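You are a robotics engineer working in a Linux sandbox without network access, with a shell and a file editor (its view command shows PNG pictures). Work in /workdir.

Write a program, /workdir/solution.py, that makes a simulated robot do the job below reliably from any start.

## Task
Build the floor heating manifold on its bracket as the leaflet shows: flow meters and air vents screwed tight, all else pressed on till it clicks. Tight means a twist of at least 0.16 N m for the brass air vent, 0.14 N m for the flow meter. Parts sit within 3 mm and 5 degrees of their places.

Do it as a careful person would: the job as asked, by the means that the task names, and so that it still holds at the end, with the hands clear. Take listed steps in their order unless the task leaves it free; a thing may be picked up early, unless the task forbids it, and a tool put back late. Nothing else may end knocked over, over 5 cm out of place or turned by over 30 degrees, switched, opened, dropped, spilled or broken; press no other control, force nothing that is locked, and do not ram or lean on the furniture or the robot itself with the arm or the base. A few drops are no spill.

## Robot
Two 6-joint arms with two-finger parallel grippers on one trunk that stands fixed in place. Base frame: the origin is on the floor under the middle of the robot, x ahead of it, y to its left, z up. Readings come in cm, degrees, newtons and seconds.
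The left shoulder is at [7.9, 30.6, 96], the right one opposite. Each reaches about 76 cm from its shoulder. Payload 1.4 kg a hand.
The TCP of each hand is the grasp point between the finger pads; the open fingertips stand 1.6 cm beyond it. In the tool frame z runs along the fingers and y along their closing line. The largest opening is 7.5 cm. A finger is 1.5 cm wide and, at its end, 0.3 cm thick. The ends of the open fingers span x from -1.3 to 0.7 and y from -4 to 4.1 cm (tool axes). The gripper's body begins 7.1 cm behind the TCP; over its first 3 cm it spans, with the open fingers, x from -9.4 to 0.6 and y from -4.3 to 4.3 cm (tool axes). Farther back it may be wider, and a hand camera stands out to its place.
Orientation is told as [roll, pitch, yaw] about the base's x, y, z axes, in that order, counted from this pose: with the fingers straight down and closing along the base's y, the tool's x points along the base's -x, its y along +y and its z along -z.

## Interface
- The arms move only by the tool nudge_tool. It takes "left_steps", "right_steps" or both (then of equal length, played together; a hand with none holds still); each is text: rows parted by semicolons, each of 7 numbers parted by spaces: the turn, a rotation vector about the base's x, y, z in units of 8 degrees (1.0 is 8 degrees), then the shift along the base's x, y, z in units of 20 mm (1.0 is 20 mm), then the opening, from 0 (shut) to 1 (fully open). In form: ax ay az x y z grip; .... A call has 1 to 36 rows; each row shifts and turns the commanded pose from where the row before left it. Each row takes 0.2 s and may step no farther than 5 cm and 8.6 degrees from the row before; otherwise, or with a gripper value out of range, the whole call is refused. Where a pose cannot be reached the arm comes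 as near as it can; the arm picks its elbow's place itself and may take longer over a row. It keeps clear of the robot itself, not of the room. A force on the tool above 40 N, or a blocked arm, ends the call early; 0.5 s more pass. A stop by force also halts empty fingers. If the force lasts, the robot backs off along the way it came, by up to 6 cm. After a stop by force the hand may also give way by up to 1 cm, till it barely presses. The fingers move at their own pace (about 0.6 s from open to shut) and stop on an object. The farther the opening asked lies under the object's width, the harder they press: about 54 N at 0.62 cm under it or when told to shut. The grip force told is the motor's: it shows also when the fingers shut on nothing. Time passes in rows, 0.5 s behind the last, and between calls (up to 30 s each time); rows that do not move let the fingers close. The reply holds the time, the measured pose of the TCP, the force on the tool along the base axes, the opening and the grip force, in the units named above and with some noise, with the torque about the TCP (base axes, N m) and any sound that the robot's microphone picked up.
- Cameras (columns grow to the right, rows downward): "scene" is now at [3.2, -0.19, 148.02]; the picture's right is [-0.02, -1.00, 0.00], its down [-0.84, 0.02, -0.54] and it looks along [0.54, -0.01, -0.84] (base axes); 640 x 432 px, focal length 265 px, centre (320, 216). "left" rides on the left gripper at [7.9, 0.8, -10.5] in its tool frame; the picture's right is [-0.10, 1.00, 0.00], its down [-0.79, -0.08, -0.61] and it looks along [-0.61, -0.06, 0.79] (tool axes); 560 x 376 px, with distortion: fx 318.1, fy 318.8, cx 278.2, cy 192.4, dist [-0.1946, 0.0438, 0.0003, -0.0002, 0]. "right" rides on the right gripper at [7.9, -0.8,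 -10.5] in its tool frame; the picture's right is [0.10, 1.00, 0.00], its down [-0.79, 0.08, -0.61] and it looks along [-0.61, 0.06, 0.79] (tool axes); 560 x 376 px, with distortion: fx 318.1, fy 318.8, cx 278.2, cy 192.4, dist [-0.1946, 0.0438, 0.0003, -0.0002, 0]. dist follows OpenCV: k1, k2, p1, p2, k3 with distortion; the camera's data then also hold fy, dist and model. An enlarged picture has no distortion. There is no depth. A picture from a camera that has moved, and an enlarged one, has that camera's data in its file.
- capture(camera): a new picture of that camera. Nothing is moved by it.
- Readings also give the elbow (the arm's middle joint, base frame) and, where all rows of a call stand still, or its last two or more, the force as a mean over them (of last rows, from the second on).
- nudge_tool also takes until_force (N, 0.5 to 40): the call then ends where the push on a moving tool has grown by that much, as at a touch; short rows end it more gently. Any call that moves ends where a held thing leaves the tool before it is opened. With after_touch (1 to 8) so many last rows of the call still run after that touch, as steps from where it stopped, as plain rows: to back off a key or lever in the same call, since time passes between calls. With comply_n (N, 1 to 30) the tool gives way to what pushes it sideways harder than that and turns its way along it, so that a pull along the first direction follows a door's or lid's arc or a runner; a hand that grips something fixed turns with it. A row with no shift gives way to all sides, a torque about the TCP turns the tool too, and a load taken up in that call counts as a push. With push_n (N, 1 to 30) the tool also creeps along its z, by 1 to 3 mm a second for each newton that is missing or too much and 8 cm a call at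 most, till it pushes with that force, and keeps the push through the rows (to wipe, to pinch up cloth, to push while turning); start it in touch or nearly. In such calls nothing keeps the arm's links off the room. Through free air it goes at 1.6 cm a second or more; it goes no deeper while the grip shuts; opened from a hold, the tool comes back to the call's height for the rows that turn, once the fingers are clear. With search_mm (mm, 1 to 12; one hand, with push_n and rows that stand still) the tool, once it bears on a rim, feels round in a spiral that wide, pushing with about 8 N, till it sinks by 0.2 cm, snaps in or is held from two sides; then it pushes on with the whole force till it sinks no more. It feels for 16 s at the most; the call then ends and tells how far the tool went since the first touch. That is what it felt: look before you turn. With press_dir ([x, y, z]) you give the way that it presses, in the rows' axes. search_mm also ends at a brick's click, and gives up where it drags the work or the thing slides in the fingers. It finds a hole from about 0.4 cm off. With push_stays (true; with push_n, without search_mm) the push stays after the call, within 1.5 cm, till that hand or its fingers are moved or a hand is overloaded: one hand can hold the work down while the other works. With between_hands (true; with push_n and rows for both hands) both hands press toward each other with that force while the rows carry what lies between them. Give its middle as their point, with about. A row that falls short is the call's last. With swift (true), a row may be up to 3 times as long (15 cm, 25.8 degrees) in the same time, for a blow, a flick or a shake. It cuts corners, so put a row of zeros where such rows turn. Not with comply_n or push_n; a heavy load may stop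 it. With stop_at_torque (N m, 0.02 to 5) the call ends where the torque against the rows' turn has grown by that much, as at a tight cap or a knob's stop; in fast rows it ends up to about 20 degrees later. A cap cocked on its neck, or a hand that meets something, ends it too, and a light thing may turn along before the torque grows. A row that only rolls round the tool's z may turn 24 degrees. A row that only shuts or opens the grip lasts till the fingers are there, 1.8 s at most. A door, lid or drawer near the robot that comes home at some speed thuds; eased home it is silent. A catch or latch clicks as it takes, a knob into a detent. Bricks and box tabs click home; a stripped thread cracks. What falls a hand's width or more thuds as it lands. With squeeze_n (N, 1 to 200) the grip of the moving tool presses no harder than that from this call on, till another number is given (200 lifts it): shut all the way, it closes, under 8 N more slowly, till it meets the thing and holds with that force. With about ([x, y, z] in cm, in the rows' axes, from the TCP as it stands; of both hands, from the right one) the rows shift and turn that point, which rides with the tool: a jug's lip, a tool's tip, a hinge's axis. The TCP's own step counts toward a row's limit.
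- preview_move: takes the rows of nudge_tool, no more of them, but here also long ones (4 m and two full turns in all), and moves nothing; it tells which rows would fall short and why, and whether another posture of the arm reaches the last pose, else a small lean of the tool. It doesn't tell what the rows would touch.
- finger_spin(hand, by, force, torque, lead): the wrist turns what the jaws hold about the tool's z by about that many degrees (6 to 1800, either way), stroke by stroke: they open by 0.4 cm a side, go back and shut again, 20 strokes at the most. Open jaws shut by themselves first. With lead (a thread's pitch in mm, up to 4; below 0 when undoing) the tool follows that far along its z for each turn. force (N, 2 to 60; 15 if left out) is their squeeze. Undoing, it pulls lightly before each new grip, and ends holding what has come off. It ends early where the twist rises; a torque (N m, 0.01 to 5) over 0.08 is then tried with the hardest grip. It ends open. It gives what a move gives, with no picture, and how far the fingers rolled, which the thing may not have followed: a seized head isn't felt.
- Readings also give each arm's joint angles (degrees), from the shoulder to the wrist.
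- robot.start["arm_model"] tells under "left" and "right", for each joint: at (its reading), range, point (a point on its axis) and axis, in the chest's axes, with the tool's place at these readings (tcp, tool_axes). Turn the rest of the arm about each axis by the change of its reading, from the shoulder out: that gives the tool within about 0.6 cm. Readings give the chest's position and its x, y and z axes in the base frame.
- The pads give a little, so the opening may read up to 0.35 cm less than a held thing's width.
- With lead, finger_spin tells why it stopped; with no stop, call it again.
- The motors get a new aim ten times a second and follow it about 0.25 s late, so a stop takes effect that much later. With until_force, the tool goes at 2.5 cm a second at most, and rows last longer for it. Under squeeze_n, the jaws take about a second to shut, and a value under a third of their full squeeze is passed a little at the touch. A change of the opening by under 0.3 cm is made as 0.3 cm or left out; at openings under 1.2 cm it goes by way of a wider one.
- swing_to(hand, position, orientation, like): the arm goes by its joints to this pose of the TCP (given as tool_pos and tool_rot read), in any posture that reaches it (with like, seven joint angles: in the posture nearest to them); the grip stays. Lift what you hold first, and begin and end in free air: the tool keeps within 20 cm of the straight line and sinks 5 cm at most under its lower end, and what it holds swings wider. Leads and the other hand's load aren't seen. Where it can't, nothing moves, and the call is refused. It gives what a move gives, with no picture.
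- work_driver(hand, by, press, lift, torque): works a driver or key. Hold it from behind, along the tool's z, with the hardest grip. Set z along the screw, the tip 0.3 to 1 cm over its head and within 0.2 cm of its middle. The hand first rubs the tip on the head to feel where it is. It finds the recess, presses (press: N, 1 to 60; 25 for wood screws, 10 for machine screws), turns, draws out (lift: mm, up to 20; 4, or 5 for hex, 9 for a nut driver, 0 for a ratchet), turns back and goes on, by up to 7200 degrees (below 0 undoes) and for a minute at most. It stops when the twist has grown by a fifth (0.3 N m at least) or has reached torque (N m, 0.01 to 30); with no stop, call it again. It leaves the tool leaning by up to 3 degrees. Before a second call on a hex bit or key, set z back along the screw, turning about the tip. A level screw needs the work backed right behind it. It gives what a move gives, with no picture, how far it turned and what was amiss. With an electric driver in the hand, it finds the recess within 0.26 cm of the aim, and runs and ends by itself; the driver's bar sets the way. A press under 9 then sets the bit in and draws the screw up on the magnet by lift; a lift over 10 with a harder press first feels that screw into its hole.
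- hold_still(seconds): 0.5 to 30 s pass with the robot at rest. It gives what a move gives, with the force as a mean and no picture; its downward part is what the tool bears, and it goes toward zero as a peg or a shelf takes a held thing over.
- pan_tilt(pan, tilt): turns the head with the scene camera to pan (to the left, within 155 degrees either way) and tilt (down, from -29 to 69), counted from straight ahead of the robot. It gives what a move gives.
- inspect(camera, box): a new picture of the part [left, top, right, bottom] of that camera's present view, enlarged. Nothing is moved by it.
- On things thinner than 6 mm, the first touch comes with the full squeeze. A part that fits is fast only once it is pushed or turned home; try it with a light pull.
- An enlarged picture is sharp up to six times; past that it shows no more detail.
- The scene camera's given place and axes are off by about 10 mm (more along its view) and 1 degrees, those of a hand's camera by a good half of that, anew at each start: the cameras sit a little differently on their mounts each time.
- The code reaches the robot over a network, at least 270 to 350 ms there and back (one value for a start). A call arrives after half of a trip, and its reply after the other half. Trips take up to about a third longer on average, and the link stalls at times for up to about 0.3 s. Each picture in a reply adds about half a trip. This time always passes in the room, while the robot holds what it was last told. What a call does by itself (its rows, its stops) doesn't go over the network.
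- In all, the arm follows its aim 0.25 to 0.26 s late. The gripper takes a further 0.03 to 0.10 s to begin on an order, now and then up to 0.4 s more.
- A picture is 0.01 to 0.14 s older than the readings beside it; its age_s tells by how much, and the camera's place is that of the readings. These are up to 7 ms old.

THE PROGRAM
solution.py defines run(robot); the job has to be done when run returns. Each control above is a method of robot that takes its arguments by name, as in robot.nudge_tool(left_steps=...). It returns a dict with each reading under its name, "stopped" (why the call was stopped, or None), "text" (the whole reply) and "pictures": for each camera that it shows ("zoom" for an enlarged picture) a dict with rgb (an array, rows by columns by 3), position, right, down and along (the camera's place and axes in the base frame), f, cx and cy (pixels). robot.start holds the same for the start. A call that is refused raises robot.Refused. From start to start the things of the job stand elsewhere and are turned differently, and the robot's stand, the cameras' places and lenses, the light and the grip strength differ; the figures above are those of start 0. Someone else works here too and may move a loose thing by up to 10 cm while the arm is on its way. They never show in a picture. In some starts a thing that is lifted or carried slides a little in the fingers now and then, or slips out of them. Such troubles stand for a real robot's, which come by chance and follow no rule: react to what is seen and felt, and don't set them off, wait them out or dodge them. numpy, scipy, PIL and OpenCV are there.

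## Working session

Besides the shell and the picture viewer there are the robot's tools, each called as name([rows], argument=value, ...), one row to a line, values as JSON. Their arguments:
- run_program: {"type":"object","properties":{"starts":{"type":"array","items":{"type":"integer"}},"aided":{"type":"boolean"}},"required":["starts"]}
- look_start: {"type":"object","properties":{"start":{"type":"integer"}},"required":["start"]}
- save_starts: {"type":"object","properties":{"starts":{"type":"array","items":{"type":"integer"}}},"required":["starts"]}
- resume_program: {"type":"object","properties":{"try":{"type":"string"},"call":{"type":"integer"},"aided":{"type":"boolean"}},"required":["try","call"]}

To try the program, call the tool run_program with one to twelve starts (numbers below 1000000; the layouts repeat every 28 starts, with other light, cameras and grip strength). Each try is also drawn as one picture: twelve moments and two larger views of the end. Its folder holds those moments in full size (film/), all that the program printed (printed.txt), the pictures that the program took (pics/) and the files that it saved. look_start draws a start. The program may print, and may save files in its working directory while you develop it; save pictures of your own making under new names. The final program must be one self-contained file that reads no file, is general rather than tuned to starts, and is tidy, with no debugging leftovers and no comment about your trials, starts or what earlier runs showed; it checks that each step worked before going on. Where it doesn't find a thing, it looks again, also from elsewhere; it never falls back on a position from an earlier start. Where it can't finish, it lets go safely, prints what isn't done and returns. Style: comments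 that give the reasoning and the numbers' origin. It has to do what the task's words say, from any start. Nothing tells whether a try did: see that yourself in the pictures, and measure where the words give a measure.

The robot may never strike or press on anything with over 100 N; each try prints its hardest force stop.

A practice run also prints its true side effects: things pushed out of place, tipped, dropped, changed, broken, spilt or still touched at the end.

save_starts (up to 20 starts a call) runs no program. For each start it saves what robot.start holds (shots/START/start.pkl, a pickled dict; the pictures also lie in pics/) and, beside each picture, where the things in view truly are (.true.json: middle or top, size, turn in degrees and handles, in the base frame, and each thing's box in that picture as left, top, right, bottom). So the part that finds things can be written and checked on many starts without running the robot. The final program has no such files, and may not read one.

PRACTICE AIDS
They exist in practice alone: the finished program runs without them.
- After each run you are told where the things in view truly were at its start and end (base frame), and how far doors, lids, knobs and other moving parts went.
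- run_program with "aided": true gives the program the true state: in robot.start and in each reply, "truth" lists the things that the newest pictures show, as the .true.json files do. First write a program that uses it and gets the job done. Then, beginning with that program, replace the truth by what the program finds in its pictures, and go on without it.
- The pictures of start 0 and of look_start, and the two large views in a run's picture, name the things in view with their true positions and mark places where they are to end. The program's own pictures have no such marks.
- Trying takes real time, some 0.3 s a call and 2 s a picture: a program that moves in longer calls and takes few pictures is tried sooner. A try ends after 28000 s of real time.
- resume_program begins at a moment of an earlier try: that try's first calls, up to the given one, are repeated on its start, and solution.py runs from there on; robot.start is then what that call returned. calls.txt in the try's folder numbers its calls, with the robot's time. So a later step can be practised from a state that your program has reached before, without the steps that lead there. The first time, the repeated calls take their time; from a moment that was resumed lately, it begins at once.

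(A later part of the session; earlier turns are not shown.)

```bash
cd /workdir && ls && wc -l src/*.py
```

```text
__pycache__
c1.py
c2.py
c3.py
c4.py
c5.py
c6.py
c7.py
cal.py
dev.py
devarm.py
devx.py
ed.py
exp.py
gl.py
he.py
kin.py
last.sh
lib.py
mk.sh
montage.py
mv.py
ov.py
pics
pk.py
runs
sec.sh
shots
sm.sh
solution.py
src
start0
t1.py
t10.py
t11.py
t12.py
t13.py
t14.py
t15.py
t16.py
t2.py
t3.py
t4.py
t5.py
t6.py
t7.py
t8.py
t9.py
tmp
util.py
    85 src/00_base.py
   143 src/10_shape.py
   211 src/20_view.py
   159 src/25_models.py
   176 src/28_find.py
    63 src/30_chain.py
   199 src/40_arm.py
   111 src/45_plan.py
   145 src/50_cell.py
   182 src/55_survey.py
   297 src/60_fitter.py
   135 src/70_job.py
  1906 total
```

```bash
cd /workdir && cat src/00_base.py src/10_shape.py
```

```text
from collections import namedtuple
from contextlib import suppress
from functools import cache
from itertools import product

import cv2
import numpy as np
from scipy.spatial import ConvexHull, cKDTree
from scipy.spatial.transform import Rotation

UP = np.array([0.0, 0.0, 1.0])
FINGERS_DOWN = np.diag([-1.0, 1.0, -1.0])       # the tool's axes at roll = pitch = yaw = 0


# ---------------------------------------------------------------- poses (4 x 4, cm and degrees)

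def rot(vector):
    """The rotation by a rotation vector in degrees."""
    return cv2.Rodrigues(np.radians(np.asarray(vector, float)))[0]


def rotvec(R):
    return np.degrees(Rotation.from_matrix(R).as_rotvec())


def pose(position=(0, 0, 0), R=None):
    T = np.eye(4)
    T[:3, 3] = position
    if R is not None:
        T[:3, :3] = R
    return T


def flat(position, yaw=0.0):
    return pose(position, rot([0, 0, yaw]))


def inv(T):
    return pose(-T[:3, :3].T @ T[:3, 3], T[:3, :3].T)


def carry(T, points):
    return np.asarray(points, float) @ T[:3, :3].T + T[:3, 3]


def nudged(T, step, about=None):
    """T turned by step[3:] about a point (its own origin if none is given) and shifted by step[:3]."""
    about = T[:3, 3] if about is None else np.asarray(about, float)
    R = rot(step[3:])
    return pose(about - R @ about + step[:3], R) @ T


def lifted(T, height):
    return pose(height * UP) @ T


def gap(goal, T):
    """The step for nudged() that takes T to goal."""
    return np.r_[goal[:3, 3] - T[:3, 3], rotvec(goal[:3, :3] @ T[:3, :3].T)]


def norm(v):
    return float(np.linalg.norm(v))


def unit(v):
    return np.asarray(v, float) / np.linalg.norm(v, axis=-1, keepdims=True)


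def yaw_of(T):
    return float(np.degrees(np.arctan2(T[1, 0], T[0, 0])))


def lean_of(T):
    return float(np.degrees(np.arccos(np.clip(T[2, 2], -1, 1))))


def wrap(angle):
    return (angle + 180.0) % 360.0 - 180.0


def attitude(azimuth, tilt):
    """Tool axes with a level closing line, the fingers raised by tilt from straight down toward azimuth."""
    return rot([0, 0, azimuth]) @ rot([0, -tilt, 0]) @ FINGERS_DOWN


# ---------------------------------------------------------------- shapes: visible edges and solid bodies

class Shape:
    """Edges and coloured spots to look for in pictures, and convex solids that hide them and block the hand."""

    def __init__(self):
        self.lines, self.rings, self.cones, self.rods = [], [], [], []
        self.solids, self.corners, self.spots = [], [], {}
        self.slab = False                       # its first solid is a slab on which other things may lie

    def solid(self, corners):
        corners = np.asarray(corners, float)
        self.corners.append(corners)
        self.solids.append(np.unique(ConvexHull(corners).equations.round(7), axis=0))

    def outline(self, corners, closed=True):
        corners = np.asarray(corners, float)
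        ends = np.roll(corners, -1, axis=0)
        self.lines += list(zip(corners, ends))[:len(corners) - (not closed)]

    def box(self, xs, ys, zs, edges='top sides bottom'):
        level = [[(xs[i], ys[j], z) for i, j in ((0, 0), (0, 1), (1, 1), (1, 0))] for z in zs]
        self.solid(level[0] + level[1])
        if 'bottom' in edges:
            self.outline(level[0])
        if 'top' in edges:
            self.outline(level[1])
        if 'sides' in edges:
            self.lines += [(np.array(a, float), np.array(b, float)) for a, b in zip(*level)]

    def beam(self, size, radius, ys):
        """A square beam along y that stands on z = 0, with its long edges rounded."""
        inner, section = size / 2 - radius, []
        for quarter, (x, z) in enumerate(((1, 1), (-1, 1), (-1, -1), (1, -1))):
            self.rods.append((x * inner, size / 2 + z * inner, radius, ys))
            section += [(x * inner + radius * np.cos(a), size / 2 + z * inner + radius * np.sin(a))
                        for a in (quarter + np.arange(4) / 3) * np.pi / 2]
        self.solid([(x, y, z) for x, z in section for y in ys])

    def ring(self, radius, z, at=(0, 0)):
        self.rings.append((at[0], at[1], z, radius))

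    def paint(self, colour, point, normal=UP):
        self.spots.setdefault(colour, []).append(np.r_[point, normal])

    def paint_round(self, colour, radius, z, normal, at=(0, 0)):
        """Spots all round; normal is given as (outward, upward)."""
        for a in np.arange(12) * np.pi / 6:
            out = np.array([np.cos(a), np.sin(a), 0])
            self.paint(colour, np.r_[at, z] + radius * out, normal[0] * out + normal[1] * UP)

    def lathe(self, profile, at=(0, 0), rings=None):
        """A turned body from (radius, z) pairs; rings names the pairs that show as edges (all if None)."""
        turn = np.arange(20) * np.pi / 10
        for i, (r, z) in enumerate(profile):
            if rings is None or i in rings:
                self.ring(r, z, at)
        for (r0, z0), (r1, z1) in zip(profile, profile[1:]):
            if z1 > z0:
                self.cones.append((at[0], at[1], z0, r0, z1, r1))
                self.solid([(at[0] + r * np.cos(a), at[1] + r * np.sin(a), z)
                            for r, z in ((r0, z0), (r1, z1)) for a in turn])

    def edges(self, eye, step):
        """Points along all edges as seen from eye, with their tangents and the number of their curve."""
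        lines, curves = list(self.lines), []
        for x, y, z0, r0, z1, r1 in self.cones:
            slope = (r1 - r0) / (z1 - z0)
            cosine = (r0 + slope * (eye[2] - z0)) / max(np.hypot(eye[0] - x, eye[1] - y), 1e-6)
            if abs(cosine) < 1 and z1 - z0 > 0.25:
                for side in (-1, 1):
                    a = np.arctan2(eye[1] - y, eye[0] - x) + side * np.arccos(cosine)
                    lines.append([np.array([x + r * np.cos(a), y + r * np.sin(a), z])
                                  for r, z in ((r0, z0), (r1, z1))])
        for (x, z, r, ys), side in product(self.rods, (-1, 1)):
            a = np.arctan2(eye[2] - z, eye[0] - x) + side * np.arccos(r / max(np.hypot(eye[0] - x, eye[2] - z), r))
            lines.append([np.array([x + r * np.cos(a), y, z + r * np.sin(a)]) for y in ys])
        for a, b in lines:
            n = max(2, int(norm(b - a) / step))
            share = (np.arange(n)[:, None] + 0.5) / n
            curves.append((a + share * (b - a), np.tile(unit(b - a), (n, 1))))
        for x, y, z, r in self.rings:
            n = max(10, int(2 * np.pi * r / step))
            a = np.arctan2(y - eye[1], x - eye[0]) + (np.arange(n) + 0.5) * 2 * np.pi / n
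            curves.append((np.c_[x + r * np.cos(a), y + r * np.sin(a), np.full(n, z)],
                           np.c_[-np.sin(a), np.cos(a), np.zeros(n)]))
        return (np.vstack([c[0] for c in curves]), np.vstack([c[1] for c in curves]),
                np.concatenate([np.full(len(c[0]), i) for i, c in enumerate(curves)]))

    def hides(self, points, eye, grow=-0.02):
        """Which points lie behind a solid, seen from eye (all in this shape's frame)."""
        hidden = np.zeros(len(points), bool)
        rays = eye - points
        lengths = np.einsum('ij,ij->i', rays, rays)
        for planes, corners in zip(self.solids, self.corners):
            middle = corners.mean(0)
            share = np.clip(np.einsum('ij,ij->i', middle - points, rays) / lengths, 0, 1)
            reach = np.linalg.norm(corners - middle, axis=1).max() + 2 * abs(grow)
            near = ~hidden & (np.linalg.norm(points + share[:, None] * rays - middle, axis=1) < reach)
            if near.any():
                outside = points[near] @ planes[:, :3].T + planes[:, 3] - grow
                rate = rays[near] @ planes[:, :3].T
                cut = -outside / np.where(np.abs(rate) < 1e-9, 1e-9, rate)
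                enter = np.where(rate <= -1e-9, cut, 0).max(1)
                leave = np.where(rate > -1e-9, cut, 1).min(1)
                hidden[near] = leave > enter
        return hidden

    @cache
    def bounds(self):
        points = np.vstack(self.corners)
        return points.min(0), points.max(0)

    def middle(self, T=np.eye(4)):
        return carry(T, np.mean(self.bounds(), axis=0))

    def size(self):
        return np.ptp(self.bounds(), axis=0).max()

    def large(self):
        return self.size() > 10

    def colour(self):
        return next(iter(self.spots))

    def heart(self):
        """The middle of its main colour."""
        return np.mean(self.spots[self.colour()], axis=0)[:3]

    @cache
    def hull(self):
        """Points on the solids, a centimetre or less apart along their outer edges."""
        points = np.vstack(self.corners)
        outer = points[ConvexHull(points).vertices]
        if not self.large():
            return outer
        return np.vstack([np.linspace(p, p * [1, 0, 1], 16) for p in outer] + [points[::3]])

    def distance(self, points):
        """About how far each point lies outside the solids (negative within)."""
        return np.min([(points @ planes[:, :3].T + planes[:, 3]).max(1) for planes in self.solids], axis=0)
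```

```bash
cd /workdir && cat src/20_view.py src/25_models.py
```

```text
# ---------------------------------------------------------------- pictures, and fitting shapes to them

class View:
    """One picture with its lens; read is the camera's pose as the robot tells it."""

    def __init__(self, picture):
        self.rgb = np.asarray(picture['rgb'])
        self.height, self.width = self.rgb.shape[:2]
        axes = np.array([picture['right'], picture['down'], picture['along']], float).T
        self.read = pose(picture['position'], Rotation.from_matrix(axes).as_matrix())
        self.focal = np.array([picture['f'], picture.get('fy', picture['f'])], float)
        # The told centre counts from the picture's corner, pixel indices from the first pixel's middle.
        self.centre = np.array([picture['cx'], picture['cy']], float) - 0.5
        self.dist = np.array(picture['dist'], float) if 'dist' in picture else None
        self.smooth = cv2.GaussianBlur(self.rgb.astype(np.float32), (0, 0), 0.8)

    def project(self, points):
        """Pixels of points given in the camera's frame."""
        xy = points[..., :2] / np.maximum(points[..., 2:], 0.1)
        if self.dist is not None:
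            k1, k2, p1, p2, k3 = self.dist
            x, y = xy[..., 0], xy[..., 1]
            r2 = x * x + y * y
            k = 1 + r2 * (k1 + r2 * (k2 + r2 * k3))
            xy = np.stack([x * k + 2 * p1 * x * y + p2 * (r2 + 2 * x * x),
                           y * k + p1 * (r2 + 2 * y * y) + 2 * p2 * x * y], -1)
        return xy * self.focal + self.centre

    def rays(self, pixels):
        """Directions in the camera's frame through these pixels."""
        xy = (np.asarray(pixels, float).reshape(-1, 2) - self.centre) / self.focal
        if self.dist is not None:
            xy = cv2.undistortPoints(xy[:, None], np.eye(3), self.dist)[:, 0]
        return np.c_[xy, np.ones(len(xy))]

    def box_round(self, point, width):
        """The part of the picture that is about so many cm wide round a point in the camera's frame."""
        whole = np.array([self.width, self.height])
        size = whole * min(width * self.focal[0] / point[2] / self.width, 1)
        corner = np.clip(self.project(point) - size / 2, 0, whole - size)
        return [int(v) for v in (*corner, *(corner + size))]

    def grain(self, blur):
        """At each pixel the direction of the edge there (cosine and sine of twice its angle), faded where weak."""
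        image = cv2.GaussianBlur(self.smooth, (0, 0), blur)
        level = image.mean(2, keepdims=True) + 25
        gx, gy = (cv2.Sobel(image, cv2.CV_32F, *d, scale=0.125) / level for d in ((1, 0), (0, 1)))
        power = (gx * gx + gy * gy).sum(2) + (0.06 / blur) ** 2
        return np.dstack([(gx * gx - gy * gy).sum(2) / power, 2 * (gx * gy).sum(2) / power]).astype(np.float32)

    def inside(self, pixels, margin=2):
        return np.all((pixels > margin) & (pixels < np.array([self.width, self.height]) - 1 - margin), axis=-1)

    def sample(self, image, pixels):
        pixels = np.asarray(pixels, np.float32)
        return cv2.remap(image, pixels[..., 0], pixels[..., 1], cv2.INTER_LINEAR,
                         borderMode=cv2.BORDER_REPLICATE)


class Trace:
    """The edge points of one shape that a view can see."""

    def __init__(self, view, shape, in_camera, covers=(), spacing=4.0):
        """in_camera is the shape's pose in the camera's frame; covers holds (shape, such a pose, margin)."""
        self.view = view
        eye = inv(in_camera)[:3, 3]
        middle = np.vstack(shape.corners).mean(0)
        points, tangents, curve = shape.edges(eye, spacing * norm(eye - middle) / view.focal[0])
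        seen = carry(in_camera, points)
        keep = (seen[:, 2] > 2) & view.inside(view.project(seen), 3)
        keep[keep] = ~shape.hides(points[keep], eye)
        for cover, cover_pose, margin in covers:
            back = inv(cover_pose)
            keep[keep] = ~cover.hides(carry(back, seen[keep]), back[:3, 3], margin)
        self.points, self.tangents, self.curve = points[keep], tangents[keep], curve[keep]
        # Where edges crowd together, as on circles seen from the side, they share one vote.
        pixels = self.pixels(in_camera)
        self.votes = 1 / cKDTree(pixels).query_ball_point(pixels, 0.7 * spacing, return_length=True)

    def __len__(self):
        return len(self.points)

    def pixels(self, in_camera):
        return self.view.project(carry(in_camera, self.points))

    def normals(self, in_camera):
        along = self.view.project(carry(in_camera, self.points + 0.01 * self.tangents)) - self.pixels(in_camera)
        return unit(along[:, ::-1] * [1, -1] + 1e-12)

    def snap(self, in_camera, reach):
        """For each point the nearest clear edge across its curve: pixel, normal and a weight from 0 to 1."""
        pixels, normals = self.pixels(in_camera), self.normals(in_camera)
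        offsets = np.arange(-reach - 1.5, reach + 1.6, 0.5)
        across = pixels[:, None] + offsets[None, :, None] * normals[:, None]
        along = normals[:, None, ::-1] * [1, -1]
        colour = sum(self.view.sample(self.view.smooth, across + s * along) for s in (-1.3, 0, 1.3)) / 3
        # Neighbours on one curve share their evidence, which lifts faint edges out of the grain.
        shared = colour.copy()
        close = (np.diff(self.curve) == 0) & (np.linalg.norm(np.diff(pixels, axis=0), axis=1) < 8)
        both = np.r_[False, close] & np.r_[close, False]
        shared[both] = (np.roll(colour, 1, 0)[both] + 2 * colour[both] + np.roll(colour, -1, 0)[both]) / 4
        # Contrast relative to brightness, so that dark and bright edges count alike.
        slope = (shared[:, 2:] - shared[:, :-2]) / (shared[:, 1:-1].mean(2, keepdims=True) + 25)
        strength = np.linalg.norm(slope, axis=2)
        offsets = offsets[2:-2]
        left, middle, right = strength[:, :-2], strength[:, 1:-1], strength[:, 2:]
        merit = np.where((middle >= left) & (middle > right), middle / (middle + 0.08), 0)
        best = np.argmax(merit * np.exp(-0.7 * (offsets / reach) ** 2), axis=1)
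        rows = np.arange(len(best))
        a, b, c = left[rows, best], middle[rows, best], right[rows, best]
        shift = offsets[best] + 0.5 * np.clip(0.5 * (a - c) / np.minimum(a - 2 * b + c, -1e-9), -0.5, 0.5)
        weight = np.where(merit[rows, best] > 0, b * b / (b * b + 0.035 ** 2), 0)
        return pixels + shift[:, None] * normals, normals, weight


class Sight:
    """A shape expected in a view; place(x) gives its pose in the camera's frame for the unknowns x."""

    def __init__(self, view, shape, place, covers=()):
        self.view, self.shape, self.place, self.covers = view, shape, place, covers

    def trace(self, x, spacing=4.0):
        covers = self.covers(x) if callable(self.covers) else self.covers
        return Trace(self.view, self.shape, self.place(x), covers, spacing)

    def slopes(self, trace, x, sigma):
        """The trace's pixels, and how they move for one sigma of each unknown."""
        pixels = trace.pixels(self.place(x))
        moved = [trace.pixels(self.place(x + 1e-3 * step)) for step in np.diag(sigma)]
        return pixels, (np.stack(moved, -1) - pixels[..., None]) / 1e-3


class Fit:
    """The unknowns x (zero give or take sigma) that lay the sights' edges on those of the pictures."""

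    def __init__(self, sights, sigma, search=True):
        self.sights, self.sigma = sights, np.asarray(sigma, float)
        starts, reach = self.search() if search else ([np.zeros(len(sigma))], 5.0)
        tried = [self.refine(x, [reach, 0.7 * reach, 0.5 * reach]) for x in starts] if len(starts) > 1 else []
        x = max(tried, key=lambda t: t[1] - 0.004 * norm(t[0] / self.sigma) ** 2)[0] if tried else starts[0]
        reaches = [r for r in (reach, 0.7 * reach) if r > 4 and not tried] + [4, 3, 2.5, 2, 2]
        self.x, self.support, self.count, self.cov = self.refine(x, reaches)

    def search(self, span=2.6, budget=40000):
        """Scores a grid over the prior, finest where the edges move most; gives its best distinct peaks."""
        zero = np.zeros(len(self.sigma))
        traces = [(sight, sight.trace(zero)) for sight in self.sights]
        thin = max(1, sum(trace.votes.sum() for _, trace in traces) / 160)
        terms = []
        for sight, trace in traces:
            if len(trace):
                pixels, slopes = sight.slopes(trace, zero, self.sigma)
                some = np.unique(np.cumsum(trace.votes) // thin, return_index=True)[1]
                terms.append((sight.view, pixels[some], slopes[some], trace.normals(sight.place(zero))[some]))
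        if not terms:
            return [zero], 5.0
        across = np.vstack([np.einsum('ni,nik->nk', normals, slopes) for _, _, slopes, normals in terms])
        power, axes = np.linalg.eigh(across.T @ across / len(across))
        swing, pitch = np.sqrt(np.maximum(power, 1e-9)), 1.5
        while np.prod(2 * np.floor(span * swing / pitch + 0.5) + 1) > budget:
            pitch *= 1.1
        ticks = [np.arange(-n, n + 1) * pitch / s for s, n in zip(swing, np.floor(span * swing / pitch + 0.5))]
        grid = np.stack(np.meshgrid(*ticks, indexing='ij'), -1).reshape(-1, len(swing))
        grid = grid[np.linalg.norm(grid, axis=1) < span + 1.0]
        units = (grid @ axes.T).astype(np.float32)
        score = np.zeros(len(grid))
        for view, pixels, slopes, normals in terms:
            field = view.grain(max(1.0, 0.8 * pitch))
            nx, ny = normals.T
            along = np.c_[nx * nx - ny * ny, 2 * nx * ny].astype(np.float32).ravel()
            for i in range(0, len(grid), 8000):
                at = (units[i:i + 8000] @ slopes.reshape(-1, len(swing)).T.astype(np.float32)
                      + pixels.ravel().astype(np.float32)).reshape(-1, len(pixels), 2)
                score[i:i + 8000] += cv2.remap(field, at, None, cv2.INTER_NEAREST).reshape(len(at), -1) @ along
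        score = score / len(across) - 0.003 * (grid ** 2).sum(1)
        starts, best = [], score.max()
        while len(starts) < 4 and score.max() >= best - 0.3 * abs(best):
            k = np.argmax(score)
            starts.append(units[k] * self.sigma)
            score[np.linalg.norm((grid - grid[k]) * swing, axis=1) < 2.2 * pitch] = -np.inf
        return starts, max(5.0, 2.2 * pitch)

    def refine(self, x, reaches):
        """Gauss-Newton on snapped edges; also gives the share of the edges found, their number and x's covariance."""
        x = np.array(x, float)
        for turn, reach in enumerate(reaches):
            if turn % 3 == 0:
                traces = [(sight, sight.trace(x)) for sight in self.sights]
            rows, misses, weights, votes, noise = [np.zeros((0, len(x)))], [[]], [[]], [[]], [[]]
            for sight, trace in traces:
                if len(trace):
                    in_camera = sight.place(x)
                    found, normals, weight = trace.snap(in_camera, reach)
                    pixels, slopes = sight.slopes(trace, x, self.sigma)
                    rows.append(np.einsum('ni,nik->nk', normals, slopes))
                    misses.append(np.einsum('ni,ni->n', normals, found - pixels))
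                    weights.append(weight * trace.votes)
                    votes.append(trace.votes)
                    # The models are good to about 0.3 mm, which is more pixels the closer the view.
                    noise.append(np.hypot(0.8, 0.03 * sight.view.focal[0] / carry(in_camera, trace.points)[:, 2]))
            rows, misses, weights, votes, noise = np.vstack(rows), *map(np.concatenate, (misses, weights, votes, noise))
            step = np.zeros(len(x))
            for _ in range(3):
                trust = weights / (1 + ((misses - rows @ step) / (0.5 * reach)) ** 2) ** 2 / noise ** 2
                information = rows.T @ (rows * trust[:, None]) + np.eye(len(x))
                step = np.linalg.solve(information, rows.T @ (trust * misses) - x / self.sigma)
            x = x + step * self.sigma
        hits = weights * np.exp(-0.5 * ((misses - rows @ step) / np.maximum(1.0, 0.4 * noise)) ** 2)
        return x, hits.sum() / max(votes.sum(), 1), len(hits), np.linalg.inv(information) * np.outer(self.sigma, self.sigma)



# ---------------------------------------------------------------- the kit and the hands, measured from enlarged pictures

TABLE = 74.0                                    # the table's top
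REACH = (25.0, -75.0), (77.0, 75.0)             # the corners of the area on it that the arms can work in
BOARD = 1.2                                     # the thickness of the bracket's board
BLOCK = 2.2                                     # the height of the drilled block with the small parts
RAILS = {'blue': (0.0, 0.0, 4.5), 'red': (10.0, 0.0, 8.5)}      # each rail's middle, on the bracket
PORTS = (5.5, 0.0, -5.5)                        # the three circuits along a bar, from the left
POCKET, VENT_PORT = 11.8, -11.8                 # the thermometer's and the vent's places along a bar
BODY = 3.2                                      # a bar's body is this square


def bracket_shape():
    """Origin on the table under the blue rail's middle, x toward the red rail."""
    shape = Shape()
    shape.box((-4.5, 14.5), (-16, 16), (0, BOARD), 'top')
    shape.slab = True
    for x in (-3, 13):
        for y in (-14.5, 14.5):
            shape.ring(0.38, BOARD, (x, y))
    for colour, (x, _, z) in RAILS.items():
        shape.box((x - 2, x + 2), (-9.4, 9.4), (z - 0.36, z), 'top bottom')
        for y in PORTS:
            shape.ring(1.04, z, (x, y))
        for ys in ((7.8, 9.4), (-7.8, -9.4)):
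            shape.box((x - 1.96, x + 1.96), ys, (BOARD, z - 0.36), 'sides bottom')
            for side in (-1, 1):
                clip = [[(x + side * a, y, z + b) for a, b in ((1.67, 0), (1.67, 1.7), (1.93, 2.2), (2.05, 2.2), (2.05, 0))]
                        for y in ys]
                shape.solid(clip[0] + clip[1])
                shape.paint(colour, (x + side * 1.86 - 0.2, np.mean(ys), z + 1.2), (-1, 0, 0))
                for face in clip:
                    shape.outline(face, closed=False)
                for i in (0, 3, 4):
                    shape.outline([clip[0][i], clip[1][i]], closed=False)
    return shape


def bar_shape(colour):
    """Origin under the body's middle, y toward the big nut."""
    shape, half = Shape(), BODY / 2
    shape.beam(BODY, 0.5, (-13.5, 13.5))
    for y in (-9.0, -8.2, 8.2, 9.0):
        shape.outline([(-half + 0.5, y, BODY), (half - 0.5, y, BODY)], closed=False)
        for x in (-half, half):
            shape.outline([(x, y, 0.5), (x, y, BODY - 0.5)], closed=False)
    for y in (-8.6, 8.6):
        for x in (-0.8, 0.8):
            shape.paint(colour, (x, y, BODY))
    for y in PORTS + (VENT_PORT,):
        shape.paint_round('brass', 1.0, BODY + (1.6 if colour == 'blue' and y in PORTS else 0.9), (0, 1), (0, y))
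    shape.paint_round('brass', 0.82, BODY + 1.3, (1, 0), (0, POCKET))
    for y in (14.5, 15.0, 15.5):
        for x in (-1, -0.5, 0.5, 1):
            shape.paint('brass', (x, y, half + 1.76 - 0.577 * abs(x)))
    for y in (VENT_PORT,) + (PORTS if colour == 'red' else ()):
        shape.lathe([(1.28, BODY), (1.28, BODY + 0.82), (1.2, BODY + 0.9)], (0, y))
        shape.ring(0.9, BODY + 0.9, (0, y))
    for y in PORTS if colour == 'blue' else ():
        shape.lathe([(1.65, BODY + 0.25), (1.65, BODY + 0.45), (1.33, BODY + 0.45), (1.33, BODY + 1.45), (1.21, BODY + 1.6)],
                    (0, y), rings=(3, 4))
    for y in PORTS:
        shape.lathe([(0.75, -1.8), (0.91, -1.63), (0.91, 0)], (0, y), rings=(1,))
    shape.lathe([(0.81, BODY), (0.81, BODY + 2.1)], (0, POCKET))
    shape.ring(0.5, BODY + 2.1, (0, POCKET))
    nut = [[(1.75 * np.sin(a), y, half + 1.75 * np.cos(a)) for a in np.arange(6) * np.pi / 3] for y in (13.9, 16.15)]
    shape.solid(nut[0] + nut[1])
    for face in nut:
        shape.outline(face)
    for edge in zip(*nut):
        shape.outline(edge, closed=False)
    return shape


def turned_shape(profile, rings, colours, marks=()):
    """A small part from (radius, height above its foot) pairs. Of these, rings show as edges; marks are further
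    circles on it. colours holds (colour, radius, height, normal) of bands of spots, its main colour first."""
    shape = Shape()
    shape.lathe(profile, rings=rings)
    for radius, z in marks:
        shape.ring(radius, z)
    for band in colours:
        shape.paint_round(*band)
    return shape


def dial_shape(colour):
    return turned_shape([(0.3, 0), (0.3, 2.0), (2.0, 2.0), (2.0, 3.1), (1.85, 3.3)], (0, 2, 3, 4),
                        [(colour, 2.0, 2.6, SIDE), (colour, 1.2, 2.0, UNDER), ('white', 1.3, 3.3, TOP)], [(1.68, 3.3)])


def slab_shape(length, width, bottom, top):
    shape = Shape()
    shape.box((-length / 2, length / 2), (-width / 2, width / 2), (bottom, top))
    shape.slab = True
    return shape


def block_shape():
    shape = slab_shape(17.5, 18, 0, BLOCK)
    for x, y in product((-3, 3), (-7.5, -3, 0, 3, 7.5)):
        shape.paint('wood', (x, y, BLOCK))
    return shape


SIDE, TOP, UNDER = (1, 0), (0, 1), (0, -1)
SHAPES = {
    'bracket': bracket_shape(),
    'table': slab_shape(200, 200, -50, 0),
    'block': block_shape(),
    'rest': slab_shape(15, 22, 0, 2.6),
    'blue bar': bar_shape('blue'),
    'red bar': bar_shape('red'),
    'flow meter': turned_shape(
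        [(0.75, 0), (0.75, 0.8), (1.27, 0.8), (1.27, 2.48), (1.18, 2.6), (0.8, 2.6), (0.8, 6.3), (0.68, 6.4)],
        (0, 2, 3, 4, 5, 7), [('black', 1.27, 1.3, SIDE), ('black', 1.27, 2.1, SIDE), ('black', 1.05, 2.6, TOP),
                             ('grey', 0.8, 4.5, SIDE), ('grey', 0.8, 5.7, SIDE), ('brass', 0.35, 0, UNDER)]),
    'air vent': turned_shape(
        [(0.75, 0), (0.75, 0.8), (1.2, 0.8), (1.2, 1.8), (1.62, 1.8), (1.62, 4.8), (1.44, 5.0), (0.37, 5.0), (0.37, 5.8)],
        (0, 4, 5, 6, 7, 8), [('brass', 1.62, 2.3, SIDE), ('brass', 1.62, 3.3, SIDE), ('brass', 1.62, 4.3, SIDE),
                             ('brass', 1.4, 1.8, UNDER), ('brass', 1.1, 5.0, TOP)]),
    'collar': turned_shape([(1.6, 0), (1.6, 1.77)], (0, 1),
                           [('red', 1.6, 0.5, SIDE), ('red', 1.22, 1.8, TOP), ('red', 1.45, 0, UNDER)], [(0.83, 1.8), (1.33, 0)]),
    'valve head': turned_shape(
        [(1.95, 0), (1.95, 1.29), (2.0, 1.29), (2.0, 4.78), (1.8, 4.98), (1.04, 4.98), (1.04, 5.4)], (0, 2, 3, 4, 5, 6),
        [('white', 2.0, 2.0, SIDE), ('white', 2.0, 3.2, SIDE), ('white', 2.0, 4.4, SIDE), ('white', 1.5, 5.0, TOP),
         ('blue', 0.6, 5.4, TOP)], [(1.42, 0)]),
    'blue thermometer': dial_shape('blue'),
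    'red thermometer': dial_shape('red'),
}


@cache
def finger_shape(width):
    """Both fingers in the tool's frame at this opening, with the edges that the hand's camera sees."""
    shape = Shape()
    for side in (-1, 1):
        def at(points):
            return [(x, side * (width / 2 + y), z) for x, y, z in points]
        shape.outline(at([(0.58, 0.223, 1.45), (0.58, 0.7, -1.19), (0.607, 2.24, -4.95)]), closed=False)
        shape.outline(at([(0.607, 2.26, -5.25), (0.607, 2.26, -6.2)]), closed=False)
        shape.outline(at([(-0.69, 0, 1.45), (-2.05, 0.03, 0), (-4.11, 0.17, -2.3)]), closed=False)
        shape.outline(at([(0.48, 0.02, 1.6), (0.48, 0.18, 1.6)]), closed=False)
        tip = [(0.5, 0, 1.6), (0.5, 0.2, 1.6), (-0.55, 0, 1.6), (-0.55, 0.2, 1.6)]
        middle = [(0.55, 0, -1.19), (0.55, 0.66, -1.19), (-3.1, 0.1, -1.19), (-3.1, 0.3, -1.19)]
        root = [(0.55, 0, -4.95), (0.55, 2.2, -4.95), (-8.0, 0.3, -4.6), (-8.0, 1.0, -4.6)]
        end = [(x, y, -7.1) for x in (0.55, -9.4) for y in (0, 2.2)]
        for a, b in ((tip, middle), (middle, root), (root, end)):
            shape.solid(at(a + b))
    return shape


def camera_mount(side):
    """The hand camera's pose in the tool's frame, as the robot's description gives it."""
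    s = 1 if side == 'left' else -1
    axes = np.array([[-0.10 * s, 0.995, 0], [-0.787, -0.079 * s, -0.612], [-0.609, -0.061 * s, 0.791]]).T
    return pose([7.93, 0.8 * s, -10.5], Rotation.from_matrix(axes).as_matrix())
```

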